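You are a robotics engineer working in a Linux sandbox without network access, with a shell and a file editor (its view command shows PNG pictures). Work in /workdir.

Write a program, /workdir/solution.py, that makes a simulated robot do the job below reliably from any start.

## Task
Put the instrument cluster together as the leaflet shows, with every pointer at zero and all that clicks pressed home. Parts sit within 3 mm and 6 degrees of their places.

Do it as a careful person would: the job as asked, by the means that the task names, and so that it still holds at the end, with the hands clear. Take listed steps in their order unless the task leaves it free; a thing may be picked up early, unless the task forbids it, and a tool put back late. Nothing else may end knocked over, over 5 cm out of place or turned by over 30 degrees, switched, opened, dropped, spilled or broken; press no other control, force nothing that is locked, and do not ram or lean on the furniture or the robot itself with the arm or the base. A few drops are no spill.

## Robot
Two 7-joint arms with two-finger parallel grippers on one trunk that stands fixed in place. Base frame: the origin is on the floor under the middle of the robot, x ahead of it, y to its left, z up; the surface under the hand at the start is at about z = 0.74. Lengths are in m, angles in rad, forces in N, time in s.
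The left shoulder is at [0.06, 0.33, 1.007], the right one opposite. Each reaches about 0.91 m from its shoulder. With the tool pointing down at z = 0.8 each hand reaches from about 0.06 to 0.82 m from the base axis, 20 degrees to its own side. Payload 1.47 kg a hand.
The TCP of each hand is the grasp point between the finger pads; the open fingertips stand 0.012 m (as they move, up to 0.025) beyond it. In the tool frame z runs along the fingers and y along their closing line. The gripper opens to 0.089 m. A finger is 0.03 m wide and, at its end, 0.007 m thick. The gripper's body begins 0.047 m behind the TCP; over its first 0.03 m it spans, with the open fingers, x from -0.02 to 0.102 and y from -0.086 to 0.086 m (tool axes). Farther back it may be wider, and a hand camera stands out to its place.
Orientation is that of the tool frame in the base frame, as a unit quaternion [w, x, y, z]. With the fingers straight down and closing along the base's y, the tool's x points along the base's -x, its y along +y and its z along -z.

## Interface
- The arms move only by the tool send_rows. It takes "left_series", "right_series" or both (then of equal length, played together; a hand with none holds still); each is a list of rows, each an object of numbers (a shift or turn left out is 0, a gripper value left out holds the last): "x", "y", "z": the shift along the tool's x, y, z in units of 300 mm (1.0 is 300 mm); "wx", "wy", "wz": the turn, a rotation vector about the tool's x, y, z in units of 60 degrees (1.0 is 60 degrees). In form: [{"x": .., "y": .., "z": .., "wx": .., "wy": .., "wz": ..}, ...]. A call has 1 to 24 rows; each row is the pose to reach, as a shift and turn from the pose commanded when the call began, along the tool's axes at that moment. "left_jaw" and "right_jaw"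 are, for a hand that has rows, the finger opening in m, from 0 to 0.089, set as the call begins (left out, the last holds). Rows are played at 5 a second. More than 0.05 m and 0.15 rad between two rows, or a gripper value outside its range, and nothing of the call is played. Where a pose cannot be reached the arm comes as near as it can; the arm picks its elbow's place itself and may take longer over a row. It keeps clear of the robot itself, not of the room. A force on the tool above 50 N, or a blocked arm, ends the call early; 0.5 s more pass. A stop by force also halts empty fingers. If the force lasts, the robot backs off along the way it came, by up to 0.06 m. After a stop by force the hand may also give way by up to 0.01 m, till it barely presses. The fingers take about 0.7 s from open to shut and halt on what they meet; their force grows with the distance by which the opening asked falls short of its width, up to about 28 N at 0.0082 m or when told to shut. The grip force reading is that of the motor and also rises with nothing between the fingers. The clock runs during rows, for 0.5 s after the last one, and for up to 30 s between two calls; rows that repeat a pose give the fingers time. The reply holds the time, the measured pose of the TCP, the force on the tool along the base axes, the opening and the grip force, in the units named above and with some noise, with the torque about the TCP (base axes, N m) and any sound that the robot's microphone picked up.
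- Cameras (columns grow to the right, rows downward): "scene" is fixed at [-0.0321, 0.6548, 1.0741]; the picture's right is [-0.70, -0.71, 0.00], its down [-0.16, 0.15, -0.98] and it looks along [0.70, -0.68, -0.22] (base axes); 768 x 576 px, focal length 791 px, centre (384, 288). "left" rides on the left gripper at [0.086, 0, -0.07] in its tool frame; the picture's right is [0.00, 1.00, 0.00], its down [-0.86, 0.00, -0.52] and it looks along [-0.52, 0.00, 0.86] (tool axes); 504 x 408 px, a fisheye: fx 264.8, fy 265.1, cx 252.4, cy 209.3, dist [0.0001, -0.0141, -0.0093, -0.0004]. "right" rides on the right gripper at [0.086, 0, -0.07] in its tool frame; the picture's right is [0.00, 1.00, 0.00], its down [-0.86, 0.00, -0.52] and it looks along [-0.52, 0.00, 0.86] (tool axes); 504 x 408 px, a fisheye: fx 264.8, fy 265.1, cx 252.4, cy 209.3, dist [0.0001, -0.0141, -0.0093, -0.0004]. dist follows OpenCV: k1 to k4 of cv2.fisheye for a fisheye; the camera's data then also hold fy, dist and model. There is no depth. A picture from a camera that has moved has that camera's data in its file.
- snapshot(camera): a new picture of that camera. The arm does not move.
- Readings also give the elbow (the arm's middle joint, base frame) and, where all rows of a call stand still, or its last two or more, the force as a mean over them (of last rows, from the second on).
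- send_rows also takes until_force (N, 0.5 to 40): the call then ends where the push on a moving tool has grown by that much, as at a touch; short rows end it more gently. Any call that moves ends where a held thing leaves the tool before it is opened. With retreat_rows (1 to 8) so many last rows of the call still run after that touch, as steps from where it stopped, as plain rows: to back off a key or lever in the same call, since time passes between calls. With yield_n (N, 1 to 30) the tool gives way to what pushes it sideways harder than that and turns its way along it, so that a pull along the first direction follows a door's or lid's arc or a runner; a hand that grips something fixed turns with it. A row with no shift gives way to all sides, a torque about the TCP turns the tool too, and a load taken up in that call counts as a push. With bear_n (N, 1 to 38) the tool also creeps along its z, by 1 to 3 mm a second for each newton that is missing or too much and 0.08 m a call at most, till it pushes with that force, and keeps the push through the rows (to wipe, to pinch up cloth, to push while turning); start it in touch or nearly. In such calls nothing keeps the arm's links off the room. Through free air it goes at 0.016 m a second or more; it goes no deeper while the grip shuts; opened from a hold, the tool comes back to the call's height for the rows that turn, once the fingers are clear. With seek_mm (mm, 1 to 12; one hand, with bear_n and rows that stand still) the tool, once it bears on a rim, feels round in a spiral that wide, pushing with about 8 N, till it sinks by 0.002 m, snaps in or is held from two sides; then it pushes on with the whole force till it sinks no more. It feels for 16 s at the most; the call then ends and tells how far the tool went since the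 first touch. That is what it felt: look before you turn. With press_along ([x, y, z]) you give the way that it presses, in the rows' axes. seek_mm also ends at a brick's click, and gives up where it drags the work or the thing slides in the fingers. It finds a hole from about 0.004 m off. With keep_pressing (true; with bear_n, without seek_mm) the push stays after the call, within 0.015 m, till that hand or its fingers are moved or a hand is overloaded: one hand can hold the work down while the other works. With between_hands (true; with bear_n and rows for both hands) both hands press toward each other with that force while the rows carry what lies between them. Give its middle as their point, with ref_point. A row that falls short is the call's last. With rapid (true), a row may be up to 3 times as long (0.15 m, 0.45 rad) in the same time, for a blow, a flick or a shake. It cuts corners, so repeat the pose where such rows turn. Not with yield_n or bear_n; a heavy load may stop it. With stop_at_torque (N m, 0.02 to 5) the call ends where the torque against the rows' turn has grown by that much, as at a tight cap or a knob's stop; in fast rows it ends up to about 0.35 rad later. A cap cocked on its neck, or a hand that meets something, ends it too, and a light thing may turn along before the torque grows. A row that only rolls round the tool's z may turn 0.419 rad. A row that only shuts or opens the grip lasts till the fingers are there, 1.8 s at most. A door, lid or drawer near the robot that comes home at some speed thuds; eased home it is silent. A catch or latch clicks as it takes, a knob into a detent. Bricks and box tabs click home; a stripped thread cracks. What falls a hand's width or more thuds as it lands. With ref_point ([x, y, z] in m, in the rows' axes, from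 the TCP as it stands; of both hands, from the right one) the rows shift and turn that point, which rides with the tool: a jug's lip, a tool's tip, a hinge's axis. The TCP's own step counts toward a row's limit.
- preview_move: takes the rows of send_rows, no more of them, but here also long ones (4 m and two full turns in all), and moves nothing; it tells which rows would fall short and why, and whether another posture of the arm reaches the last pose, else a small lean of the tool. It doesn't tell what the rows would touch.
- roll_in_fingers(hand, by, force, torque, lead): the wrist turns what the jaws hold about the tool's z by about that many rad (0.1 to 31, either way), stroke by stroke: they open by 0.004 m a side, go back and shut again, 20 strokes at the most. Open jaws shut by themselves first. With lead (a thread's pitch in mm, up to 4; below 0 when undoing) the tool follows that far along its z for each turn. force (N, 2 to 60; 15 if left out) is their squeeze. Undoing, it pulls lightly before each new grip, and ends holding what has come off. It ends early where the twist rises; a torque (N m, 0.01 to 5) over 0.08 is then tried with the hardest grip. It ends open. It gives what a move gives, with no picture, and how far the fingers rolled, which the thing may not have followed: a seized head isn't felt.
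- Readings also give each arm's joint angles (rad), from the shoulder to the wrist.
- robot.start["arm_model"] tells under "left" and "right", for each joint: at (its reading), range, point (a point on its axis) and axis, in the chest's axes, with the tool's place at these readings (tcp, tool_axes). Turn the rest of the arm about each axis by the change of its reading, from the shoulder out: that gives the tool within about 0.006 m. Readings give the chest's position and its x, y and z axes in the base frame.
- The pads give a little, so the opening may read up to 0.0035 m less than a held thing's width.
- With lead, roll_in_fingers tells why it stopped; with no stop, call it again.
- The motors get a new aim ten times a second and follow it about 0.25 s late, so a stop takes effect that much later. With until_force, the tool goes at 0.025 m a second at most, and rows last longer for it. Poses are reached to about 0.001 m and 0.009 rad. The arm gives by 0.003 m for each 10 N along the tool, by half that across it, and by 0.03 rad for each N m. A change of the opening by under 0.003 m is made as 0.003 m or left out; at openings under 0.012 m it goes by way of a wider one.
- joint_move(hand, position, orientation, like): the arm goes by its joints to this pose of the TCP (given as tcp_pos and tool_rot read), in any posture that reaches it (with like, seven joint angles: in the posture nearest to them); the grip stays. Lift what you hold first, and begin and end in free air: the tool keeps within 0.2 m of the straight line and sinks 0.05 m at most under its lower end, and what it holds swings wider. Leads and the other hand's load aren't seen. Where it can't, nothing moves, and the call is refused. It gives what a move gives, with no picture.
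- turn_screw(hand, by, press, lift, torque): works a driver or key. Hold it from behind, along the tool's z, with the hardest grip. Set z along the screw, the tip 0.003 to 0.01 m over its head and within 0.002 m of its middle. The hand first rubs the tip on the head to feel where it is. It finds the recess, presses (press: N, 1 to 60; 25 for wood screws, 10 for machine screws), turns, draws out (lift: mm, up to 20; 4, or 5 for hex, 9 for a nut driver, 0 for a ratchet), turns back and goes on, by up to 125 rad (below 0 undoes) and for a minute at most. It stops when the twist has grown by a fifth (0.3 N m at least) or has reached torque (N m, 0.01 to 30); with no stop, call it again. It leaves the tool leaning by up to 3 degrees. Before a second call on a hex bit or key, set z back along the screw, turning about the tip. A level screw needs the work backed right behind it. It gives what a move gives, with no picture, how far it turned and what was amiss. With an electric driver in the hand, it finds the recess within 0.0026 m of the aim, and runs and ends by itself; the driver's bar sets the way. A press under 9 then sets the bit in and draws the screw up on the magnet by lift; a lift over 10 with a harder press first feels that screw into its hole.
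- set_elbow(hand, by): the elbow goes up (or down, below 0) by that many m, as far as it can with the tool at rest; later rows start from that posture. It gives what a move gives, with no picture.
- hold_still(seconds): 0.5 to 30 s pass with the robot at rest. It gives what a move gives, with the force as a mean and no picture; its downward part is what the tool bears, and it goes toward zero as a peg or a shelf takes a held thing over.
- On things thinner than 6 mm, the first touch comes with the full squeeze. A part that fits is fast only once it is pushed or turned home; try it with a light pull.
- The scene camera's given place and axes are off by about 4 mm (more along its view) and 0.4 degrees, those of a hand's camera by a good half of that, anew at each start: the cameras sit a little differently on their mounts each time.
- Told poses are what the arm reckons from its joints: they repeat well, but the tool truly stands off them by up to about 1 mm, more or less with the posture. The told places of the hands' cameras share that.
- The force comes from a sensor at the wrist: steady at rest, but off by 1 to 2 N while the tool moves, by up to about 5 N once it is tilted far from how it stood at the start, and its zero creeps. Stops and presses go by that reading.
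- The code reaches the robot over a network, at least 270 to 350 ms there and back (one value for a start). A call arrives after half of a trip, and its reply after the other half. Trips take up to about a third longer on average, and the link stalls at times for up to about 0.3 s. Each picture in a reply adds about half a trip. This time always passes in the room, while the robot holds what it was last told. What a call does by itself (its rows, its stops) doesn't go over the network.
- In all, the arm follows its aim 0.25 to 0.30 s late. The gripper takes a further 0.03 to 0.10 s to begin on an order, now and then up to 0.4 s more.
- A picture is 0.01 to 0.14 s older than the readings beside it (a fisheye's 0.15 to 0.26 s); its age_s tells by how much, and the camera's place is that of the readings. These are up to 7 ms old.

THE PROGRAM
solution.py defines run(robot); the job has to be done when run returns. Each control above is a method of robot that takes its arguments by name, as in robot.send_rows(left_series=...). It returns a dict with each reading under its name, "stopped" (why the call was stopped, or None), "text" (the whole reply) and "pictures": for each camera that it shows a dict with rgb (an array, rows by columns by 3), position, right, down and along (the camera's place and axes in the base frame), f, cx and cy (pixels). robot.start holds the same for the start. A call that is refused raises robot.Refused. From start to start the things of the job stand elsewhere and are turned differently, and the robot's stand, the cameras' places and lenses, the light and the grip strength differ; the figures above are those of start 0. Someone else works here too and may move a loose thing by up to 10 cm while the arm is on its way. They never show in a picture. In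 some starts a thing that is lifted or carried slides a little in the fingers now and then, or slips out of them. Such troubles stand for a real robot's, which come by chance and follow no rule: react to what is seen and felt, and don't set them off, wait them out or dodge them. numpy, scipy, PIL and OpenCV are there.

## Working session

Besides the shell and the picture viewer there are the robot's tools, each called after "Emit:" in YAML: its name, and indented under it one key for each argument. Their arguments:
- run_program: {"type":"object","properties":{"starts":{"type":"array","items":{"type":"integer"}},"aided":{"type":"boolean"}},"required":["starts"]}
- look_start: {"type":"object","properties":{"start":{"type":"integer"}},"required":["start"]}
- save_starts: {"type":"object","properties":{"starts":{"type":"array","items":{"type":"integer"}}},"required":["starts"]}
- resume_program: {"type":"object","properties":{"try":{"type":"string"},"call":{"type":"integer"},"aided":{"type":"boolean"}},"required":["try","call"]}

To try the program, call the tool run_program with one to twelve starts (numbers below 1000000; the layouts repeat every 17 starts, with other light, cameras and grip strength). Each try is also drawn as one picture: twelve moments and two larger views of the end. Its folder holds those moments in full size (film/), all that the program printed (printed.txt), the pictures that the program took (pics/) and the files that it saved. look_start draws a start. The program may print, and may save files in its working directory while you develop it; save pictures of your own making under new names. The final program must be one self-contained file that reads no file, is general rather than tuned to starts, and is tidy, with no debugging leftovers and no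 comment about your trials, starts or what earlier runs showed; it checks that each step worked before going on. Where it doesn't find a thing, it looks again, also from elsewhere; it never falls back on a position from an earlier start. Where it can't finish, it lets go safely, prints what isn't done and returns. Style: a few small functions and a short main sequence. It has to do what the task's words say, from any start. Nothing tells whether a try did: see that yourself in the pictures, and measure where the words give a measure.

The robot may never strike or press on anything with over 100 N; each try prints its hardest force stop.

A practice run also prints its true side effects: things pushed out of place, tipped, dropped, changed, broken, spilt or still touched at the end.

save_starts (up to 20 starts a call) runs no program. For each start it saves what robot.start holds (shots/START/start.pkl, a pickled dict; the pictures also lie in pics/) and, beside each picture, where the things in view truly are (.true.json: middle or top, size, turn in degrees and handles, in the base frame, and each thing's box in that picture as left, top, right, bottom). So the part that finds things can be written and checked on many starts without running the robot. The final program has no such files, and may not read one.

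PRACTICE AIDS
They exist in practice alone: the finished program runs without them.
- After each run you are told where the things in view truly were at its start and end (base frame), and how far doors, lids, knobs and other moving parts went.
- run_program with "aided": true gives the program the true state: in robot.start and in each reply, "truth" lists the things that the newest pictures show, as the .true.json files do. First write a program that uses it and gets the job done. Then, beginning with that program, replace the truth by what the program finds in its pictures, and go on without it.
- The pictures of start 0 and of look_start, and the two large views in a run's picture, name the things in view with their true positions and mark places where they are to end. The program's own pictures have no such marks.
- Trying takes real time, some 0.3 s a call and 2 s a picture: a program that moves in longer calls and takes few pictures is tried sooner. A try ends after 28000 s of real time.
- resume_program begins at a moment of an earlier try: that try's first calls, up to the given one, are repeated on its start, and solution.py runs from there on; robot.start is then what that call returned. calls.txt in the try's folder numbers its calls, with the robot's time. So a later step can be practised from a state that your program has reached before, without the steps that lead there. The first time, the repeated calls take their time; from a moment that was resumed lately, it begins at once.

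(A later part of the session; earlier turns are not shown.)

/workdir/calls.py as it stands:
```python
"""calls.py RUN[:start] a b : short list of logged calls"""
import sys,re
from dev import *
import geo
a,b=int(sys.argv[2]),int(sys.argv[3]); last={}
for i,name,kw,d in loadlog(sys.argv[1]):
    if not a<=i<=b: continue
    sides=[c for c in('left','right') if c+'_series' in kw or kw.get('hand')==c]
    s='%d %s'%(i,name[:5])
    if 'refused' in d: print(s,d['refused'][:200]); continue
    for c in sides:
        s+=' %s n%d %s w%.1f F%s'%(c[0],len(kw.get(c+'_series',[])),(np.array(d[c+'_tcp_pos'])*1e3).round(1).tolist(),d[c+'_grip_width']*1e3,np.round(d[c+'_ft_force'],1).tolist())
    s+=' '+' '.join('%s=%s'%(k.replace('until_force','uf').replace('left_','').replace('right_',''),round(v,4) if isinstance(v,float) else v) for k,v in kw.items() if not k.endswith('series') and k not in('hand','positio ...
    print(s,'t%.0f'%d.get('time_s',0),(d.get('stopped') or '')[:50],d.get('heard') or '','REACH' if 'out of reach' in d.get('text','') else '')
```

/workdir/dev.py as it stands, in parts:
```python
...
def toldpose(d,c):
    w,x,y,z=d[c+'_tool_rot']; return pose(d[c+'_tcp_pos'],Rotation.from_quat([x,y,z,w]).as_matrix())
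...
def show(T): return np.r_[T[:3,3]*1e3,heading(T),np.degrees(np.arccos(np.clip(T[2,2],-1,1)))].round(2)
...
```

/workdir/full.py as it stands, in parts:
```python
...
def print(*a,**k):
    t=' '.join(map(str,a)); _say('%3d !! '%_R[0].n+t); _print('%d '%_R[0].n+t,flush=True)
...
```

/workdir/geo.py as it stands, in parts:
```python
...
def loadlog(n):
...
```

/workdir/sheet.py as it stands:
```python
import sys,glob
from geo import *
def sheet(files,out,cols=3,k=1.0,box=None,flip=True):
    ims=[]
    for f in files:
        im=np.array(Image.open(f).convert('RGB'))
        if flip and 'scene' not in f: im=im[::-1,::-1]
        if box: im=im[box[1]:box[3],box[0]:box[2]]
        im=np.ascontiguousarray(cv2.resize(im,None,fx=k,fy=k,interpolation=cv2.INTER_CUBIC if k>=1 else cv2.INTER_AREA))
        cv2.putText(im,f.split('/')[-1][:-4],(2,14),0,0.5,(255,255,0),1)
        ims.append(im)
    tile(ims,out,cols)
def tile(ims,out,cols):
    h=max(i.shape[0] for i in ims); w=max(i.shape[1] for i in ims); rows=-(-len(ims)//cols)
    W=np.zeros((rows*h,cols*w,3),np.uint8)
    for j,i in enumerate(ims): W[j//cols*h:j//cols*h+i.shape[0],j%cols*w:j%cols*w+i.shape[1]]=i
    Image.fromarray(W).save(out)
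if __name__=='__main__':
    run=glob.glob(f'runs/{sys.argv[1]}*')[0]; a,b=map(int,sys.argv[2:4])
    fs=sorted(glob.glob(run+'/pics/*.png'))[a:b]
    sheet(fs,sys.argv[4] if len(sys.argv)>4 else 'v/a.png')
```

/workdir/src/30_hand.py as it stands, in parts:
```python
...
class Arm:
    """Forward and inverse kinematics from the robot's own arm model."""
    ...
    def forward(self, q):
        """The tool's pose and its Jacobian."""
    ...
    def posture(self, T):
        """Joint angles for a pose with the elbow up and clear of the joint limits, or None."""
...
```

```bash
cd /workdir && cat > t40.py <<'E'
from dev import *
L={i:(n,kw,d) for i,n,kw,d in loadlog('26:1')}
arm=Arm(L[0][2],'right'); last=None
for c in list(range(10,80))+list(range(225,332)):
    n,kw,d=L[c]
    if 'right_series' not in kw: continue
    T=toldpose(d,'right'); q=np.array(d['right_joint angles'])
    if last is None or np.abs(q-last).max()>.25: print(c,show(T).round(0),q.round(2),arm.posture(T).round(2))
    last=q
for s in range(8):
    out=[]
    for side in('left','right'):
        Q=np.array([d[side+'_joint angles'] for i,n,kw,d in loadlog('26:%d'%s) if side+'_series' in kw and 'refused' not in d])
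        out.append((side,np.percentile(np.abs(Q[:,2]),[50,75,90,100]).round(2)))
    print(s,out)
E
OMP_NUM_THREADS=1 python3 t40.py
```

```text
11 [547.  20. 895.   0. 160.] [ 0.04  0.44  0.72  1.87 -0.75  0.78  1.18] [ 0.68  0.34 -0.    1.91 -0.36  0.65  0.94]
13 [559.   0. 901. 110. 180.] [-0.18  0.78  1.08  1.53 -0.71  1.26 -0.92] [ 0.58  0.49  0.    1.58  0.01  1.08 -1.34]
15 [ 393. -400.  944.    0.  160.] [-2.53  0.97  2.32  2.76 -0.82  0.93  0.38] [-0.25 -0.69  0.    2.81  0.14  0.68 -0.34]
17 [ 624. -400.  945.   -0.  160.] [-1.34  0.43  1.3   2.04 -0.59  0.7   0.27] [-0.13  0.13  0.    2.07  0.08  0.6  -0.19]
19 [ 392. -500.  945.   -0.  160.] [-2.65  0.91  2.16  2.64 -0.8   0.89  0.08] [-0.54 -0.51  0.    2.69  0.28  0.68 -0.74]
31 [571. -87. 877. 172. 179.] [-0.52  0.89  1.3   1.72 -0.91  1.25 -2.01] [ 0.44  0.4  -0.    1.79 -0.    0.94 -2.56]
34 [580.  11. 856. 180. 180.] [-0.18  1.03  1.2   1.44 -0.96  1.33 -2.06] [ 0.58  0.62  0.    1.5   0.    1.02 -2.56]
36 [714. -73. 859. 180. 179.] [ 0.01  1.22  1.05  0.76 -0.94  1.5  -2.48] [ 0.37  1.01  0.    0.82  0.01  1.31 -2.77]
40 [660. -31. 813. 180. 180.] [-0.11  1.18  1.1   1.15 -1.    1.34 -2.26] [ 0.46  0.86  0.    1.21  0.01  1.07 -2.68]
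49 [ 511.  -29.  831. -180.  180.] [-0.44  0.93  1.28  1.85 -0.98  1.17 -1.94] [ 0.59  0.4   0.    1.93  0.01  0.81 -2.56]
62 [437.  56. 875.   7. 180.] [ 0.03  0.48  0.87  1.88 -0.44  0.99  0.97] [ 0.8   0.33 -0.    1.9  -0.    0.92  0.68]
67 [ 393. -501.  943.    0.  160.] [-0.5  -0.5  -0.05  2.68  0.25  0.68 -0.72] [-0.55 -0.5   0.    2.68  0.29  0.69 -0.75]
225 [ 393. -499.  945.    0.  160.] [-0.17 -0.55 -0.38  2.69 -0.04  0.66 -0.5 ] [-0.54 -0.51  0.    2.68  0.29  0.69 -0.74]
227 [ 393. -400.  945.    0.  160.] [-0.12 -0.7  -0.14  2.81 -0.01  0.68 -0.23] [-0.25 -0.69  0.    2.81  0.13  0.68 -0.34]
229 [ 624. -399.  944.    0.  160.] [-0.01  0.13 -0.12  2.07  0.11  0.6  -0.22] [-0.13  0.13  0.    2.07  0.08  0.59 -0.2 ]
231 [ 393. -500.  944.    0.  160.] [-0.23 -0.54 -0.32  2.69  0.02  0.66 -0.55] [-0.55 -0.51  0.    2.68  0.29  0.68 -0.75]
263 [569. 151. 907. -90. 150.] [0.4  0.66 0.34 1.47 0.31 0.74 2.02] [0.66 0.64 0.   1.45 0.58 0.81 1.87]
265 [498. 151. 906. -90. 150.] [0.42 0.48 0.39 1.77 0.38 0.6  2.02] [0.75 0.45 0.   1.75 0.63 0.67 1.87]
275 [533.  95. 876.  87. 168.] [ 0.05  0.74  0.83  1.55 -0.42  0.96 -0.58] [ 0.68  0.57  0.    1.56  0.23  0.92 -0.97]
276 [ 530.   40.  825. -150.  180.] [-0.12  0.93  1.08  1.6  -0.88  1.17 -2.49] [ 0.35  0.62  0.39  1.65 -0.28  0.93 -2.81]
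288 [ 418. -399.  934.   40.  164.] [-2.49  0.77  2.29  2.67 -0.7   0.84 -0.37] [-0.22 -0.52  0.    2.71  0.12  0.67 -0.98]
289 [ 392. -500.  945.   -0.  160.] [-2.76  0.81  2.24  2.66 -0.66  0.81 -0.03] [-0.55 -0.51  0.    2.69  0.28  0.68 -0.73]
317 [570. 149. 905. -90. 151.] [-2.13 -0.71  2.63  1.41  0.94  0.97  1.71] [0.66 0.64 0.   1.44 0.57 0.81 1.87]
319 [500. 148. 907. -90. 150.] [-1.97 -0.51  2.62  1.71  0.93  0.82  1.71] [0.74 0.45 0.   1.74 0.63 0.68 1.86]
329 [532.  51. 875.  77. 171.] [-2.06 -0.55  2.61  1.67  0.5   0.96 -1.  ] [ 0.64  0.48  0.    1.68  0.17  0.9  -0.8 ]
330 [528.   1. 826. 150. 180.] [-2.08 -0.57  2.62  1.77  0.34  0.9  -2.22] [ 0.62  0.5  -0.    1.78 -0.    0.86 -1.99]
0 [('left', array([1.06, 1.83, 2.12, 2.66])), ('right', array([0.51, 2.25, 2.54, 2.7 ]))]
1 [('left', array([0.99, 1.93, 2.31, 2.7 ])), ('right', array([1.88, 2.25, 2.61, 2.69]))]
2 [('left', array([0.73, 1.73, 2.12, 3.06])), ('right', array([1.78, 2.06, 2.54, 3.06]))]
3 [('left', array([0.52, 1.04, 1.4 , 2.37])), ('right', array([0.93, 2.48, 2.61, 2.64]))]
4 [('left', array([0.36, 0.89, 2.34, 3.06])), ('right', array([2.55, 2.61, 2.71, 2.77]))]
5 [('left', array([0.2 , 0.28, 0.52, 0.92])), ('right', array([0.69, 0.77, 0.86, 1.24]))]
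6 [('left', array([0.22, 0.44, 0.64, 0.9 ])), ('right', array([0.34, 0.4 , 0.45, 0.61]))]
7 [('left', array([1.26, 2.32, 2.54, 2.66])), ('right', array([1.16, 2.26, 2.59, 2.68]))]
```

```bash
cd /workdir && cat > t41.py <<'E'
from dev import *
R=[]
for s in (1,3,4):
    L=list(loadlog('26:%d'%s))
    for side in('left','right'):
        arm=Arm(L[0][3],side)
        for i,n,kw,d in L:
            if len(kw.get(side+'_series',[]))>12 and 'refused' not in d and not kw.get('until_force'):
                T=toldpose(d,side); q=np.array(d[side+'_joint angles']); p=arm.posture(T)
                if p is None: print('none',s,i,side,show(T).round(0),q.round(2)); continue
                D=np.array([(arm.forward(q+(p-q)*t)[0]-T)[:3,3]*1e3 for t in np.linspace(0,1,9)])
                R.append((abs(q[2]-p[2]),np.linalg.norm(D,axis=1).max(),D[:,2].min(),p[1],abs(q[6]-p[6])))
R=np.array(R)
for a,b in ((.3,.6),(.6,.9),(.9,1.3),(1.3,2),(2,4)):
    m=(R[:,0]>a)&(R[:,0]<=b); print(a,b,m.sum(),'dev',np.percentile(R[m,1],[50,90,100]).round(),'sink',np.percentile(R[m,2],[50,10,0]).round())
E
OMP_NUM_THREADS=1 python3 t41.py; python3 calls.py 26:1 531 540 | cut -c1-200; python3 calls.py 26:1 619 624 | cut -c1-200; grep -h "joints" runs/026*/notes.txt | wc -l
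```

```text
0.3 0.6 33 dev [ 5.  8. 16.] sink [ -1.  -7. -15.]
0.6 0.9 31 dev [16. 31. 36.] sink [-12. -24. -33.]
0.9 1.3 22 dev [ 52.  92. 121.] sink [-32. -51. -75.]
1.3 2 16 dev [243. 364. 495.] sink [  -0.  -66. -131.]
2 4 59 dev [258. 586. 750.] sink [  -0. -197. -211.]
531 send_ r n6 [533.8, 1.2, 788.5] w11.9 F[-0.1, -0.2, -0.7] uf=2.0 t1089 stopped in row 3 (right hand): the force on the to  
532 send_ l n2 [393.0, 500.1, 944.9] w16.0 F[0.0, 0.5, -1.7]  t1090   
533 send_ r n4 [533.8, 1.9, 875.1] w11.9 F[-0.1, 0.3, -0.9]  t1092   
534 send_ r n24 [518.1, -174.6, 874.8] w11.9 F[-0.1, 0.0, -0.4]  t1098   
535 send_ r n20 [508.5, -297.4, 792.1] w11.9 F[0.1, -0.2, 0.3]  t1103 stopped in row 20 (right hand): the force on the t  
536 send_ r n4 [508.6, -297.4, 874.8] w11.9 F[-0.3, 0.0, -0.8]  t1104   
537 joint r n0 [508.2, -297.0, 874.4] w11.9 F[0.0, 0.0, -0.5]  t1108   
538 send_ r n4 [508.8, -296.6, 791.3] w11.9 F[-0.2, 0.0, 0.6]  t1110 stopped in row 4 (right hand): the force on the to  
539 send_ r n24 [393.4, -499.8, 944.2] w11.9 F[0.1, -0.3, -1.1]  t1115   
540 send_ r n2 [393.5, -500.2, 945.3] w11.9 F[0.0, 0.3, -1.0]  t1117   
619 send_ r n9 [367.9, -101.3, 944.9] w88.7 F[0.0, -0.2, -0.9] jaw=0.089 t1322   
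620 snaps camera=right t0   
621 send_ r n15 [392.0, -493.2, 944.6] w88.7 F[-0.3, -0.3, -0.8]  t1326 stopped in row 15 (right hand): the arm was blocke  
622 send_ r n2 [392.0, -492.9, 944.5] w88.7 F[-0.5, -0.2, -0.7]  t1328   
623 joint r n0 [393.2, -500.2, 944.1] w88.7 F[0.0, -0.1, -1.1]  t1330   
624 send_ r n2 [393.4, -500.2, 945.9] w88.7 F[-0.2, -0.2, -0.7]  t1331   
8
```

```bash
cd /workdir && wc -l src/*.py && cat mk.sh x.py full.py devlog.py && cat src/10_base.py src/15_shapes.py
```

```text
  117 src/10_base.py
  217 src/15_shapes.py
  241 src/20_vision.py
  189 src/30_hand.py
  175 src/40_bench.py
  256 src/50_handling.py
  140 src/55_lens.py
  226 src/60_steps.py
 1561 total
#!/bin/bash
# mk.sh [experiment.py]: sources + dev logger + experiment -> solution.py
cd /workdir
if [ -z "$1" ]; then cat src/*.py > solution.py; else cat src/*.py devlog.py "$@" > solution.py; fi
python3 -m py_compile solution.py
TRIES=3

import time as _time, traceback as _tb
_run=run; _R=[None]; _N=[None]
def _say(t): _N[0].write(t+'\n'); _N[0].flush()
_print=print
def print(*a,**k):
    t=' '.join(map(str,a)); _say('%3d !! '%_R[0].n+t); _print('%d '%_R[0].n+t,flush=True)
def note(what,name,value,T):
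    _say('%3d %s %s %.2f '%(_R[0].n,what,name,value)+' '.join('%g'%x for x in (np.r_[T[:3,3]*1e3,np.degrees(rotvec(T))] if np.linalg.norm(T[:3,3])<.15 else show(T)).round(1)+0))
def _wrap(name,step):
    def f(bench):
        _say('== %s (call %d, cpu %.0f)'%(name,_R[0].n,_time.process_time()))
        step(bench)
    return f
def run(robot):
    _N[0]=open('notes.txt','w'); _R[0]=Logged(robot,REPLAY)
    STEPS[:]=[(n,_wrap(n,s)) for k,(n,s) in enumerate(STEPS) if k not in SKIP]
    if TRIES: globals()['ATTEMPTS']=TRIES
    try: _run(_R[0])
    except Exception: print(_tb.format_exc()[-900:])
    print('cpu %.0f'%_time.process_time())
REPLAY=None; SKIP=(); TRIES=None


import pickle as _pk, glob as _glob, os as _os
from PIL import Image as _Image
np.set_printoptions(suppress=True,precision=3,linewidth=200)
def show(T): return np.r_[T[:3,3]*1e3,heading(T),np.degrees(np.arccos(np.clip(T[2,2],-1,1)))].round(2)
def off(A,B):
    D=inv(A)@B; return np.r_[D[:3,3]*1e3,np.degrees(rotvec(D))].round(2)
def at(x,y,z,yaw=-90): return pose((x,y,z))@turn(z=yaw)
class Logged:
    """development only: records every call and reply; replays an earlier log up to a call"""
    def __init__(s,robot,replay=None):
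        s._r=robot; s.Refused=robot.Refused; s.n=0; s.f=open('log.pkl','wb'); s.old=[]; _os.makedirs('lp',exist_ok=True)
        if replay:
            s.dir=sorted(_glob.glob('/workdir/runs/'+(replay[0] if isinstance(replay[0],str) else '%03d_*'%replay[0])))[0]; f=open(s.dir+'/log.pkl','rb')
            s.old=[_pk.load(f) for k in range(replay[1]+1)]
            s.start=s._old('start',{})
        else:
            s.start=robot.start; s._put('start',{},robot.start)
    def _old(s,name,kw):
        n,was,kw0,d=s.old[s.n]
        assert was==name,(n,was,name)
        _pk.dump((n,was,kw0,d),s.f); s.f.flush()
        if 'refused' in d: raise s.Refused(d['refused'])
        d=dict(d); d['pictures']={c:dict(p,rgb=np.array(_Image.open(_glob.glob('/workdir/runs/*/lp/'+p['key'])[0]).convert('RGB'))) for c,p in d['pictures'].items()}
        return d
    def _put(s,name,kw,r):
        d={k:v for k,v in r.items() if k!='pictures'}; d['pictures']={}
        for c,p in (r.get('pictures') or {}).items():
            key='%03d_%s_%s.png'%(s.n,c,_os.urandom(3).hex()); cv2.imwrite('lp/'+key,p['rgb'][...,::-1],[cv2.IMWRITE_PNG_COMPRESSION,1])
            d['pictures'][c]=dict({a:b for a,b in p.items() if a!='rgb'},key=key)
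        _pk.dump((s.n,name,kw,d),s.f); s.f.flush()
    def __getattr__(s,name):
        fn=getattr(s._r,name)
        def call(**kw):
            s.n+=1
            if s.n<len(s.old): return s._old(name,kw)
            try: r=fn(**kw)
            except s.Refused as e:
                s._put(name,kw,{'refused':str(e)}); raise
            s._put(name,kw,r); return r
        return call
def told(h):
    import re
    t=[l for l in h.text.split('\n') if not re.match(r'(left_|right_|time_s|chest|.* joints allow)',l)]
    print('  ',h.robot.n,h.side,show(h.pose)[:3],'F',h.force,'w',round(h.width,1),' | '.join(t)[:400])
"""Puts the instrument cluster together in the order of the leaflet.

Poses are 4x4 matrices. Part frames have x to the right and y to the rear of the
finished cluster and z up; their measures are given in mm.
"""
from collections import namedtuple
from functools import lru_cache

import cv2
import numpy as np
from scipy.spatial.transform import Rotation

MM = 1e-3


class Trouble(Exception):
    """A step did not work out."""


class Blocked(Trouble):
    """A part cannot be got at where it lies."""


# ---------------------------------------------------------------- poses

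def pose(position=(0, 0, 0), rotation=np.eye(3)):
    T = np.eye(4)
    T[:3, :3], T[:3, 3] = rotation, position
    return T


def shift(x=0.0, y=0.0, z=0.0):
    """A shift in mm."""
    return pose(np.array([x, y, z]) * MM)


def spin(vector):
    """A turn by a rotation vector in rad."""
    return pose(rotation=cv2.Rodrigues(np.array(vector, float))[0])


def turn(x=0.0, y=0.0, z=0.0):
    """A turn by a rotation vector in degrees."""
    return spin(np.radians([x, y, z]))


def inv(T):
    return pose(-T[:3, :3].T @ T[:3, 3], T[:3, :3].T)


def apply(T, points):
    return np.asarray(points) @ T[:3, :3].T + T[:3, 3]


def rotvec(T):
    return Rotation.from_matrix(T[:3, :3]).as_rotvec()


def unit(v):
    return v / (np.linalg.norm(v, axis=-1, keepdims=True) + 1e-12)


def grid(xs, ys):
    """Points in the plane z = 0, rows by columns, from coordinates in mm."""
    return np.stack(np.broadcast_arrays(xs[None], ys[:, None], 0.0), -1) * MM


def heading(T):
    return np.degrees(np.arctan2(T[1, 0], T[0, 0]))


def tilt(T):
    return np.degrees(np.arccos(np.clip(T[2, 2], -1, 1)))


def level(T):
    return pose(T[:3, 3]) @ turn(z=heading(T))


def apart(A, B):
    """The distance in mm and the angle in degrees between two poses."""
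    return np.linalg.norm(A[:3, 3] - B[:3, 3]) / MM, np.degrees(np.linalg.norm(rotvec(inv(A) @ B)))


def blend(A, B, t):
    T = A @ spin(rotvec(inv(A) @ B) * t)
    T[:3, 3] = A[:3, 3] + t * (B[:3, 3] - A[:3, 3])
    return T


def sweep(A, B, roll):
    """Poses from A to B that turn about their own z the way round that comes nearest to roll (rad)."""
    D = inv(A) @ B
    twist = np.arctan2(D[1, 0] - D[0, 1], D[0, 0] + D[1, 1])
    twist += 2 * np.pi * round((roll - twist) / (2 * np.pi))
    return [blend(A, B @ spin((0, 0, -twist)), t) @ spin((0, 0, twist * t)) for t in np.linspace(0, 1, 4)]


DOWN = turn(y=180)
CAMERA = shift(85.6, 0, -69.9) @ turn(y=-31.15) @ turn(z=90)


def hand_at(position, yaw=0.0, lean=0.0):
    """A tool pose pointing down; at yaw 0 its camera is on the robot's side, and lean tips it forward."""
    return pose(position) @ turn(z=yaw) @ turn(y=-lean) @ DOWN


def tip_length(width):
    """How far the fingertips stand beyond the TCP (mm) at this opening (mm)."""
    return np.sqrt(55 ** 2 - (width / 2 - 9) ** 2) - 29.0


def pinch(width, depth, yaw=0.0, offset=0.0, lean=0.0):
    """A tool pose that grips the origin, offset mm toward the camera and depth mm over the fingers' lowest corner."""
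    a = np.radians(lean)
    beyond = (depth - (15.5 - np.sign(lean) * offset) * abs(np.sin(a))) / np.cos(a)
    return hand_at((0, 0, 0), yaw, lean) @ shift(-offset, 0, beyond - tip_length(width))


# ---------------------------------------------------------------- shapes

# A colour is log(red / green), log(blue / green), their tolerance, and the range of log(green), all against white.
BLUE, GREEN = (-0.47, 0.41, 0.09, -2.0, 0.2), (-0.52, -0.32, 0.22, -2.0, 0.2)
MINT, GLASS = (-0.19, -0.07, 0.08, -1.2, 0.6), (-0.29, 0.32, 0.08, -1.5, 0.2)
WHITE, BLACK = (-0.02, 0.02, 0.14, -0.1, 2.0), (-0.03, 0.07, 0.25, -5.0, -0.75)
GREY, OLIVE = (-0.04, 0.07, 0.1, -1.2, 0.3), (-0.04, -0.2, 0.14, -1.4, 0.4)
COBALT, IVORY = (-0.45, 0.58, 0.11, -2.0, 0.2), (0.0, 0.01, 0.16, -0.5, 2.0)
RED, ORANGE = (1.15, 0.0, 0.65, -3.0, 0.2), (0.65, -0.1, 0.62, -1.5, 0.5)
AMBER, SLATE = (0.3, -0.75, 0.45, -2.0, 0.5), (-0.03, 0.07, 0.2, -5.0, -0.4)


def line(a, b, sign=0, step=4.0):
    """Edge samples: point, tangent and contrast (1: brighter on the tangent's left seen from above)."""
    a, b = np.array(a, float), np.array(b, float)
    n = max(2, int(np.linalg.norm(b - a) / step))
    t = np.linspace(0, 1, n + 2)[1:-1, None]
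    return np.hstack([(a + t * (b - a)) * MM, np.tile([*unit(b - a), sign], (n, 1))])


def frame(x, y, z, w, h, sign=0, step=4.0):
    corners = [(x + i * w / 2, y + j * h / 2, z) for i, j in ((-1, -1), (1, -1), (1, 1), (-1, 1))]
    return np.vstack([line(corners[k - 1], corners[k], sign, step) for k in range(4)])


def ring(x, y, z, r, sign=0, n=16):
    a = np.arange(n) * 2 * np.pi / n
    c, s, one = np.cos(a), np.sin(a), np.ones(n)
    return np.stack([(x + r * c) * MM, (y + r * s) * MM, z * one * MM, -s, c, 0 * one, sign * one], 1)


def slab(origin, rays, low, high, axis):
    along = np.where(np.abs(rays[..., axis]) < 1e-9, 1e-9, rays[..., axis])
    a, b = (low - origin[axis]) / along, (high - origin[axis]) / along
    return np.minimum(a, b), np.maximum(a, b)


class Box:
    def __init__(self, x, y, z, colour=None):
        self.low, self.high = np.sort([x, y, z], 1).T * MM
        self.colour, self.hull = colour, np.array([(a, b, c) for a in x for b in y for c in z]) * MM

    def span(self, origin, rays):
        """Where the rays enter and leave the solid."""
        enter, leave = zip(*(slab(origin, rays, self.low[k], self.high[k], k) for k in range(3)))
        return np.max(enter, 0), np.min(leave, 0)

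    def outline(self, eye):
        (x0, y0, z0), (x1, y1, z1) = self.low / MM, self.high / MM
        return np.vstack([frame((x0 + x1) / 2, (y0 + y1) / 2, z, x1 - x0, y1 - y0, 0, 1.2) for z in (z0, z1)]
                         + [line((x, y, z0), (x, y, z1), 0, 1.2) for x in (x0, x1) for y in (y0, y1)])

    def gap(self, points):
        """The least sideways distance to points that the box comes to or passes when it moves along z."""
        points = points[points[:, 2] < self.high[2] + 0.7 * MM, :2]
        outside = np.maximum(0, np.maximum(self.low[:2] - points, points - self.high[:2]))
        return np.hypot(*outside.T).min(initial=1.0) / MM


class Rod:
    """An upright cylinder."""

    def __init__(self, x, y, z, r, colour=None):
        self.centre, self.z, self.r = np.array([x, y]) * MM, np.array(z) * MM, r * MM
        self.colour, self.hull = colour, np.vstack([ring(x, y, end, r)[:, :3] for end in z])

    def span(self, origin, rays):
        o, d = origin[:2] - self.centre, rays[..., :2]
        a, b = d[..., 0] ** 2 + d[..., 1] ** 2 + 1e-14, d @ o
        square = b * b - a * (o @ o - self.r ** 2)
        root = np.sqrt(np.abs(square)) * np.sign(square)
        enter, leave = slab(origin, rays, *self.z, 2)
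        return np.maximum((-b - root) / a, enter), np.minimum((-b + root) / a, leave)

    def outline(self, eye):
        (x, y), (z0, z1), r, way = self.centre / MM, self.z / MM, self.r / MM, eye[:2] - self.centre
        sides = np.arctan2(way[1], way[0]) + np.arccos(self.r / max(self.r, np.linalg.norm(way))) * np.array([-1, 1])
        return np.vstack([ring(x, y, z, r, 0, int(6 * r)) for z in (z0, z1)]
                         + [line((*p, z0), (*p, z1), 0, 1.0) for p in zip(x + r * np.cos(sides), y + r * np.sin(sides))])


class Shape:
    """Coloured solids.

    rests are the poses in which they lie over the ground, marks the edges that show them (else their
    outlines do), keys the colours by which they are found, flips the moves that are easy to mistake,
    and tips the degrees by which they may lie aslant.
    """

    def __init__(self, name, solids, rests=(), marks=(), keys=None, flips=(), tips=0.01):
        self.name, self.solids, self.rests, self.marks, self.tips = name, solids, rests, list(marks), tips
        self.hull = np.vstack([solid.hull for solid in solids])
        self.middle = (self.hull.min(0) + self.hull.max(0)) / 2
        self.radius = np.linalg.norm(self.hull - self.middle, axis=1).max()
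        self.big, self.flips = self.radius > 0.05, [np.eye(4), *flips]
        self.colours = list(dict.fromkeys(solid.colour for solid in solids if solid.colour))
        self.keys = keys or self.colours

    def edges(self, eye):
        return np.vstack(self.marks or [solid.outline(eye) for solid in self.solids])

    def cast(self, eye, rays):
        """How far the rays go to the shape, and the number of the colour that they meet (-1: none)."""
        depth, paint = np.full(rays.shape[:-1], np.inf), np.full(rays.shape[:-1], -1)
        for solid in self.solids:
            enter, leave = solid.span(eye, rays)
            first = (enter > 0) & (enter < leave) & (enter < depth)
            depth[first], paint[first] = enter[first], self.colours.index(solid.colour) if solid.colour else -1
        return depth, paint

    def hides(self, eye, points, margin=0.6 * MM):
        depth = np.linalg.norm(points - eye, axis=-1)
        rays, hidden = (points - eye) / depth[..., None], np.zeros(depth.shape, bool)
        for solid in self.solids:
            enter, leave = solid.span(eye, rays)
            hidden |= (enter > 0) & (np.minimum(leave, depth) - enter > margin)
        return hidden

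    def gap(self, points):
        return min(solid.gap(points) for solid in self.solids)


def gripper_shape(width, grow=0.0):
    """The gripper in its tool frame, with the edges of the fingers that its camera sees."""
    h, t, g = width / 2, tip_length(width), grow
    solids, marks = [Box((-40, 38), (-54, 54), (-150, -44 + g)), Box((38, 112), (-22, 22), (-110, -50))], []
    for s in (-1, 1):
        solids += [Box((-15.5 - g, 15.5 + g), (s * (h - g), s * (h + 7 + g)), (t - 42, t + g)),
                   Box((-8 - g, 8 + g), (s * h, s * (h + 13 + g)), (t - 42, t - 9 + g)),
                   Box((-16 - g, 16 + g), (s * (h - g - 2), s * (h / 2 + 52 + g)), (-60, t - 42 + g))]
        marks += [line((15.25, s * (h + 7.3), t - 15), (15.25, s * (h + 7.3), t - 4), 0, 1.0),
                  line((-15.35, s * (h + 0.3), t - 19), (-15.35, s * (h + 0.3), t - 3), 0, 1.5),
                  line((-14, s * (h + 0.3), t - 1.2), (14, s * (h + 0.3), t - 1.2), 0, 2.0)]
    return Shape('gripper', solids, marks=marks)


def walls(x, y, z, thick, colour=None):
    return ([Box((-x, x), (s * y, s * (y - thick)), z, colour) for s in (-1, 1)]
            + [Box((s * x, s * (x - thick)), (-y, y), z, colour) for s in (-1, 1)])


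def mirrored(*places):
    return [(s * x, y) for x, y in places for s in (-1, 1)]


def pointer_shape(name, radius, length):
    """The origin is on top of the hub, and the needle lies along x."""
    return Shape(name, [Rod(0, 0, (-10, 0), radius, BLACK), Box((radius, length), (-1.1, 1.1), (-6, -4.5), ORANGE)],
                 [shift(z=10)])


SOCKETS, SPINDLES = mirrored((21, 27), (79, -29)), mirrored((48, 6), (105, -2))
SLOT, STEM, ZERO = (0, -33), (108, -36), -135

HOUSING = Shape('housing', walls(128, 52, (-30, 0), 2, WHITE) + [Box((-126, 126), (-50, 50), (-30, -28), WHITE)],
                [shift(z=30)], [frame(0, 0, 0, 256, 104, 1), frame(0, 0, 0, 252, 100, -1)],
                flips=[shift(-18), shift(18)])
CIRCUIT = Shape('circuit board',
                [Box((-124, 124), (-48, 48), (-1.6, 0), GREEN), Rod(*STEM, (0, 50), 1.6)]
                + [Rod(*p, (0, 8), 14.4, WHITE) for p in SPINDLES] + [Rod(*p, (8, 26), 1.2) for p in SPINDLES],
                [shift(z=13.6)],
                [frame(0, 0, 0, 248, 96, step=8), frame(*SLOT, 0, 24.8, 3.7, -1, 3)]
                + [ring(*p, 0, 3.6, -1, 12) for p in SOCKETS] + [ring(*p, 8, 14.5, 1, 24) for p in SPINDLES],
                flips=[turn(z=180)], tips=1)
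DIAL = Shape('dial plate',
             [Box((-124, 124), (-48, 48), (-2, 0), SLATE), Box((-14, 14), (29, 43), (0, 11), SLATE)]
             + [Box((x * 80, x * 100), (y * 38, y * 46), (-19, -2)) for x in (-1, 1) for y in (-1, 1)],
             [shift(z=19)],
             [frame(0, 0, 0, 248, 96, step=6), frame(*SLOT, 0, 31.7, 13.7)]
             + [ring(*p, 0, r + d * 0.45, d, 24) for p, r in zip(SPINDLES, (37.75, 37.75, 16.75, 16.75))
                for d in (-1, 1)],
             flips=[turn(z=180)], tips=1)
HOOD = Shape('hood', walls(131, 55, (-23, 0), 7, BLACK), [shift(z=23)],
             [frame(0, 0, z, w, h) for z, w, h in ((0, 262, 110), (0, 248, 96), (-23, 262, 110))], tips=2)
LENS = Shape('lens', [Box((-134, 134), (-58, 58), (-11, 0), GLASS), Rod(*STEM, (0, 0.3), 6.5, BLACK)], [shift(z=20)],
             [ring(*STEM, 0.3, 6.5, -1, 24), ring(*STEM, 0.3, 3.7, 1, 12), frame(0, 0, 0, 268, 116, 1, 8)],
             [GLASS], [turn(z=180), *(shift(x) @ turn(z=yaw) for x in (-12, 12) for yaw in (0, 180))])
LAMP = Shape('lamp', [Rod(0, 0, (-4.5, 0), 3.25, COBALT), Rod(0, 0, (0, 9), 5.7, COBALT),
                      Rod(0, 0, (9, 14), 2.5, IVORY)], [shift(z=5.75) @ turn(x=90), np.eye(4)])
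DISPLAY = Shape('display',
                [Box((-17, 17), (-8, 8), (0, 15), GREY), Box((-12, 12), (-1.5, 1.5), (-4.5, 0), BLACK),
                 Box((-17, 17), (-7.9, 7.9), (15, 15.05), OLIVE), Box((-16, 16), (-7.4, -5.6), (15, 15.1), AMBER)],
                [shift(z=8) @ turn(x=90), np.eye(4)],
                [Box((-17, 17), (-8, 8), (0, 15)).outline(None), Box((-12, 12), (-1.5, 1.5), (-4.5, 0)).outline(None)],
                [GREY, OLIVE], [turn(z=180), shift(z=15) @ turn(y=180), shift(z=15) @ turn(x=180)], 3)
BUTTON = Shape('button', [Rod(0, 0, (-13, 0), 4.7, RED), Rod(0, 0, (-7.5, -4.5), 5.5, RED)], [shift(z=13)])
TIP = Shape('spindle', [Rod(0, 0, (-1, 0), 1.2)], marks=[ring(0, 0, 0, 1.2, 1, 12)])
LONG, SHORT = pointer_shape('long pointer', 7, 35), pointer_shape('short pointer', 5.5, 16)

# The kit board has the frame of the housing that stands on it; the leaflet leans back from its foot.
BOARD = Shape('kit board', [Box((-423, 147), (-93, 217), (-38, -30)), Box((-407.8, -196.2), (36, 68), (-30, -24))]
              + [Box((x * 58, x * 66), (104, 196), (-30, -18)) for x in (-1, 1)]
              + [Box((x * 110, x * 137), (y * 35, y * 60), (-30, -16)) for x in (-1, 1) for y in (-1, 1)]
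              + [Rod(-200 - 54 * k, 0, (-30, -24), 7) for k in range(4)] + [Rod(-200, -55, (-30, -20), 2)])
FOOT = Shape('leaflet', [Box((-210, 210), (0, 30), (0, 1), WHITE), Box((-210, 210), (-20, 0), (0, 1), MINT)],
             [shift(z=-8)])
LEAFLET = Shape('leaflet', [Box((-225, 225), (0, 10), (0, 330))])


class Part:
    """A shape at a pose."""

    def __init__(self, shape, where):
        self.shape, self.pose = shape, where

    @property
    def middle(self):
        return apply(self.pose, self.shape.middle)

    @property
    def upright(self):
        return tilt(self.pose) < 30

    def overlaps(self, other, share):
        return np.linalg.norm((self.middle - other.middle)[:2]) < share * max(self.shape.radius, other.shape.radius)
```

```bash
cd /workdir && cat src/20_vision.py
```

```text
# ---------------------------------------------------------------- pictures

class View:
    """A picture of a hand's camera, with the pose of the tool that took it."""

    def __init__(self, picture, hand):
        self.hand, self.tool, self.width, self.maps = hand, hand.pose, hand.width, {}
        self.rgb = picture['rgb'].astype(np.float32)
        self.focal = np.array([picture['f'], picture['fy']])
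        self.centre = np.array([picture['cx'], picture['cy']]) - 0.5
        self.dist = np.array([*picture['dist'][::-1], 1.0])
        self.gripper = gripper_shape(self.width, grow=1.2)
        red, green, blue = np.log(cv2.GaussianBlur(self.rgb, (0, 0), 0.6) + 3).transpose(2, 0, 1)
        self.tint = np.dstack([red - green, blue - green, green])

    @property
    def camera(self):
        return self.tool @ self.hand.mount

    def project(self, points):
        """Pixels of points given in the camera's frame."""
        r = np.linalg.norm(points[..., :2], axis=-1) + 1e-12
        angle = np.arctan2(r, points[..., 2])
        return self.centre + self.focal * points[..., :2] * (angle * np.polyval(self.dist, angle ** 2) / r)[..., None]

    def shows(self, points, others=()):
        """Which points of the camera's frame are in the picture and hidden by neither the gripper nor other things."""
        pixels, size = self.project(points), np.array(self.rgb.shape[1::-1])
        seen = ((pixels > 3) & (pixels < size - 4)).all(-1) & (unit(points)[..., 2] > 0.53)
        seen &= ~self.gripper.hides(self.hand.mount[:3, 3], apply(self.hand.mount, points), 0.0)
        for other in others:
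            into = inv(other.pose) @ self.camera
            rays, centre = unit(points), apply(inv(into), other.shape.middle)
            near = seen & (np.linalg.norm(np.cross(rays, centre), axis=-1) < other.shape.radius)
            seen[near] = ~other.shape.hides(into[:3, 3], apply(into, points[near]))
        return seen

    def closeness(self, point, others=()):
        """How well a point of the base frame is seen: zero if it is not."""
        point = apply(inv(self.camera), [point])
        return (self.shows(point, others) * point[:, 2] / (point ** 2).sum())[0]

    def white(self):
        """The tint of white in this camera, from the blue of the kit boards."""
        tints, blue = self.tint.reshape(-1, 3), np.array(BLUE[:2])
        for tolerance in (0.25, 0.15, 0.08, 0.05, 0.05):
            near = tints[(np.abs(tints[:, :2] - blue) < tolerance).all(1) & (tints[:, 2] > 3.3)]
            if len(near) < 1500:
                return None
            blue = np.median(near[:, :2], 0)
        return np.median(near, 0) - (*BLUE[:2], -0.48)

    def likeness(self, colour, pixels):
        """How like a colour the picture is at these pixels, from 0 to 1."""
        if colour not in self.maps:
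            u, v, light = (self.tint - self.hand.white).transpose(2, 0, 1)
            off = ((u - colour[0]) ** 2 + (v - colour[1]) ** 2) / colour[2] ** 2
            within = np.clip(0.5 + 4 * np.minimum(light - colour[3], colour[4] - light), 0, 1)
            self.maps[colour] = (within / (1 + off ** 2)).astype(np.float32)
        return sample(self.maps[colour], pixels)

    def seen(self, colour, points):
        """How like a colour these points of the base frame look; zero where they are out of sight."""
        points = apply(inv(self.camera), points)
        return self.shows(points) * self.likeness(colour, self.project(points))

    def find_edges(self, T, edges, reach):
        """For each edge sample the strongest step in colour across it: pixel, normal and weight."""
        points = apply(T, edges[:, :3])
        pixels = self.project(points)
        along = unit(self.project(points + 1e-4 * edges[:, 3:6] @ T[:3, :3].T) - pixels)
        normal = along[:, ::-1] * (1, -1)
        offsets = np.arange(-reach - 1, reach + 1.01, 0.25)
        across = pixels[:, None] + offsets[:, None] * normal[:, None]
        profile = sum(sample(self.rgb, across + k * along[:, None], cv2.INTER_CUBIC) for k in (-1, 0, 1)) / 3
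        step, offsets = profile[:, 6:] - profile[:, :-6], offsets[3:-3]
        strength = np.where(edges[:, 6:] == 0, np.linalg.norm(step, axis=2), edges[:, 6:] * step.sum(2) / 1.7)
        before, here, after = strength[:, :-2], strength[:, 1:-1], strength[:, 2:]
        peaks = np.where((here >= before) & (here > after), here, 0) / (1 + (offsets[1:-1] / reach) ** 2)
        best = np.arange(len(edges)), peaks.argmax(1)
        a, b, c = before[best], here[best], after[best]
        offset = offsets[1:-1][best[1]] + 0.25 * np.clip((a - c) / (2 * (a - 2 * b + c) - 1e-6), -1, 1)
        return pixels + offset[:, None] * normal, normal, np.clip((peaks[best] - 5) / 20, 0, 1)


def sample(image, pixels, how=cv2.INTER_LINEAR):
    return cv2.remap(image, pixels.astype(np.float32), None, how)


# ---------------------------------------------------------------- finding parts

@lru_cache(None)
def template(shape, rest):
    """A resting shape seen from above: its pose over the ground, pixel size, height, and its colours' masks by yaw."""
    T = pose(-apply(shape.rests[rest], shape.middle) * (1, 1, 0)) @ shape.rests[rest]
    pixel = float(np.clip(shape.radius / MM / 14, 1.2, 3.5))
    count = int(shape.radius / MM / pixel) + 5
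    steps = (np.arange(3 * (2 * count + 1)) - 3 * count - 1) * pixel / 3
    eye = apply(inv(T), (0, 0, 20.0))
    depth, paint = shape.cast(eye, unit(apply(inv(T), grid(steps, steps)) - eye))
    masks, turned = {}, {}
    for colour in shape.keys:
        inner = (paint == shape.colours.index(colour)).astype(np.float32)
        if inner.sum() > 100:
            outer = cv2.dilate(inner, cv2.getStructuringElement(cv2.MORPH_ELLIPSE, (21, 21))) - inner
            masks[colour] = 9 * cv2.resize(inner / inner.sum() - outer / outer.sum(), (2 * count + 1,) * 2,
                                           interpolation=cv2.INTER_AREA)
    for yaw in range(0, 360, 3 if shape.big else 15):
        about = cv2.getRotationMatrix2D((count, count), -yaw, 1)
        new = np.array([cv2.warpAffine(mask, about, mask.shape) for mask in masks.values()])
        if all(np.abs(new - old).sum() > 0.13 * np.abs(new).sum() for old in turned.values()):
            turned[yaw] = new
    return T, pixel, 20 - np.median(depth[paint >= 0]), list(masks), turned


def sightings(view, shape, ground, centre, reach, others=()):
    """Score, pose and the point seen, for the places within reach mm that look like a shape resting at this height."""
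    for rest in range(len(shape.rests)):
        T, pixel, height, colours, turned = template(shape, rest)
        steps = np.arange(-reach, reach, pixel)
        plane = grid(steps, steps) + (*centre[:2], ground + height)
        points = apply(inv(view.camera), plane)
        seen, pixels = view.shows(points, others), view.project(points)
        layers = [np.where(seen, view.likeness(colour, pixels), np.float32(0.3)) for colour in colours]
        scores = [np.prod([cv2.filter2D(layer, -1, mask).clip(0) for layer, mask in zip(layers, masks)], 0)
                  for masks in turned.values()]
        best, yaws = np.max(scores, 0) ** (1 / len(colours)), np.array(list(turned))[np.argmax(scores, 0)]
        for _ in range(6):
            row, column = np.unravel_index(best.argmax(), best.shape)
            if best[row, column] > 0.2:
                place = pose((*plane[row, column, :2], ground)) @ turn(z=yaws[row, column]) @ T
                yield float(best[row, column]), place, plane[row, column]
            cv2.circle(best, (int(column), int(row)), int(shape.radius / MM / pixel), -1, -1)


def fit_edges(pairs, place, spread, reaches):
    """Finds the parameters x for which the marks of shapes best match pictures.

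    pairs holds (view, shape, other things in the way); place(x) gives each shape's pose in
    its camera, and spread how far each parameter is expected to be from zero.
    Returns x and the share of the edges that were found where they belong.
    """
    spread = np.asarray(spread, float)
    x, share = np.zeros(len(spread)), 0.0
    for reach in reaches:
        found = []
        for k, ((view, shape, others), T) in enumerate(zip(pairs, place(x))):
            edges = shape.edges(inv(T)[:3, 3])
            if others is not None:
                edges = edges[~shape.hides(inv(T)[:3, 3], edges[:, :3]) & view.shows(apply(T, edges[:, :3]), others)]
            if len(edges) > 8:
                found.append((k, view, edges[:, :3], *view.find_edges(T, edges, reach)))
        if not found:
            return x, 0.0

        def misses(x):
            poses = place(x)
            return np.concatenate([((view.project(apply(poses[k], points)) - pixels) * normal).sum(1)
                                   for k, view, points, pixels, normal, _ in found])
        clear = np.concatenate([f[-1] for f in found])
        miss, change = misses(x), np.zeros(len(x))
        slopes = np.stack([(misses(x + 0.01 * e) - miss) / 0.01 for e in np.eye(len(x))], 1)
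        for scale in (0.6, 0.4, 0.25, 0.2, 0.2):
            weight = 4 * clear / (1 + ((miss + slopes @ change) / (scale * reach)) ** 2) ** 2
            change = -np.linalg.solve(slopes.T * weight @ slopes + np.diag(spread ** -2),
                                      slopes.T * weight @ miss + x / spread ** 2)
        x = x + change
        share = np.mean((clear > 0.15) & (np.abs(miss + slopes @ change) < 0.7))
    return x, share


def nudge(x):
    return shift(*x[:3]) @ turn(*x[3:6])


FIXED = 1e-3
FLAT = (5, 5, 2, FIXED, FIXED, 4)
FREE = (5, 5, 5, 3, 3, 4)
WIDE, NARROW = (7, 5, 3.5, 2.5, 1.5, 1.5), (3, 2, 1.5, 1.5)


def locate(views, shape, guess, spread=FLAT, reaches=WIDE, others=()):
    """A part's pose near a guess, by its edges, and how well it matches; spread is along and about its axes."""
    cameras = [inv(view.camera) @ guess for view in views]
    x, share = fit_edges([(view, shape, others) for view in views],
                         lambda x: [C @ nudge(x) for C in cameras], spread, reaches)
    return guess @ nudge(x), share


def resemblance(views, shape, T, others=()):
    """How well the pictures show each colour of a shape where it belongs, from 0 to 1."""
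    steps, found = np.linspace(-1, 1, 80) * shape.radius / MM, [[] for _ in shape.colours]
    for view in views:
        C = inv(view.camera) @ T
        centre = apply(C, shape.middle)
        across = unit(np.cross(centre, (0.4, 1, 0)))
        rays = unit(apply(pose(centre, np.transpose([across, np.cross(unit(centre), across), unit(centre)])),
                          grid(steps, steps)))
        depth, paint = shape.cast(inv(C)[:3, 3], rays @ C[:3, :3])
        points = rays * np.minimum(depth, 1.0)[..., None]
        facing = np.hypot(*np.gradient(np.minimum(depth, 1.0))) < 2 * (steps[1] - steps[0]) * MM
        seen, pixels = view.shows(points, others) & facing, view.project(points)
        for k, colour in enumerate(shape.colours):
            found[k] += view.likeness(colour, pixels)[seen & (paint == k)].tolist()
    return np.mean([(sum(values) + 3) / (len(values) + 10) for values in found])


def along_axes(spread, T):
    """A spread given along the axes of one frame, along those of the frame T in it."""
    return np.sqrt(np.reshape(spread, (2, 3)) ** 2 @ T[:3, :3] ** 2).ravel()


def settle(views, shape, guess, others=(), sure=False):
    """The pose of a resting part near a rough guess, turned the way that matches best, and how well it does.

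    Unless the pictures are sure to tell its height, a small part is taken to lie at the height guessed.
    """
    spread = (6, 6, 2, shape.tips, shape.tips, 4) if shape.big else (3, 3, 2 if sure else 0.3, shape.tips, shape.tips, 10)
    fits = [locate(views, shape, T, along_axes(spread, T), (10, *WIDE) if shape.big else WIDE, others)
            for T in (guess @ flip for flip in shape.flips) if T[2, 2] > -0.5]
    return max(((T, (share + resemblance(views, shape, T, others)) / 2) for T, share in fits), key=lambda fit: fit[1])


def calibrate(hand, views, parts):
    """Finds how the camera sits on its hand from its own fingers and from level parts; returns how well all fits."""
    pairs = [pair for view in views
             for pair in [(view, gripper_shape(view.width), None)] + [(view, part.shape, ()) for part in parts]]

    def poses(x):
        return [level(part.pose) @ shift(*p[:3]) @ turn(z=p[3]) for part, p in zip(parts, x[6:].reshape(-1, 4))]

    def place(x):
        mount = inv(CAMERA @ nudge(x))
        return [mount @ T for view in views for T in (np.eye(4), *(inv(view.tool) @ T for T in poses(x)))]
    x, share = fit_edges(pairs, place, [3, 3, 5, 0.4, 0.4, 0.4] + [6, 6, 6, 3] * len(parts), (14, 10) + WIDE)
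    hand.mount = CAMERA @ nudge(x)
    for part, T in zip(parts, poses(x)):
        part.pose = T
    return share
```

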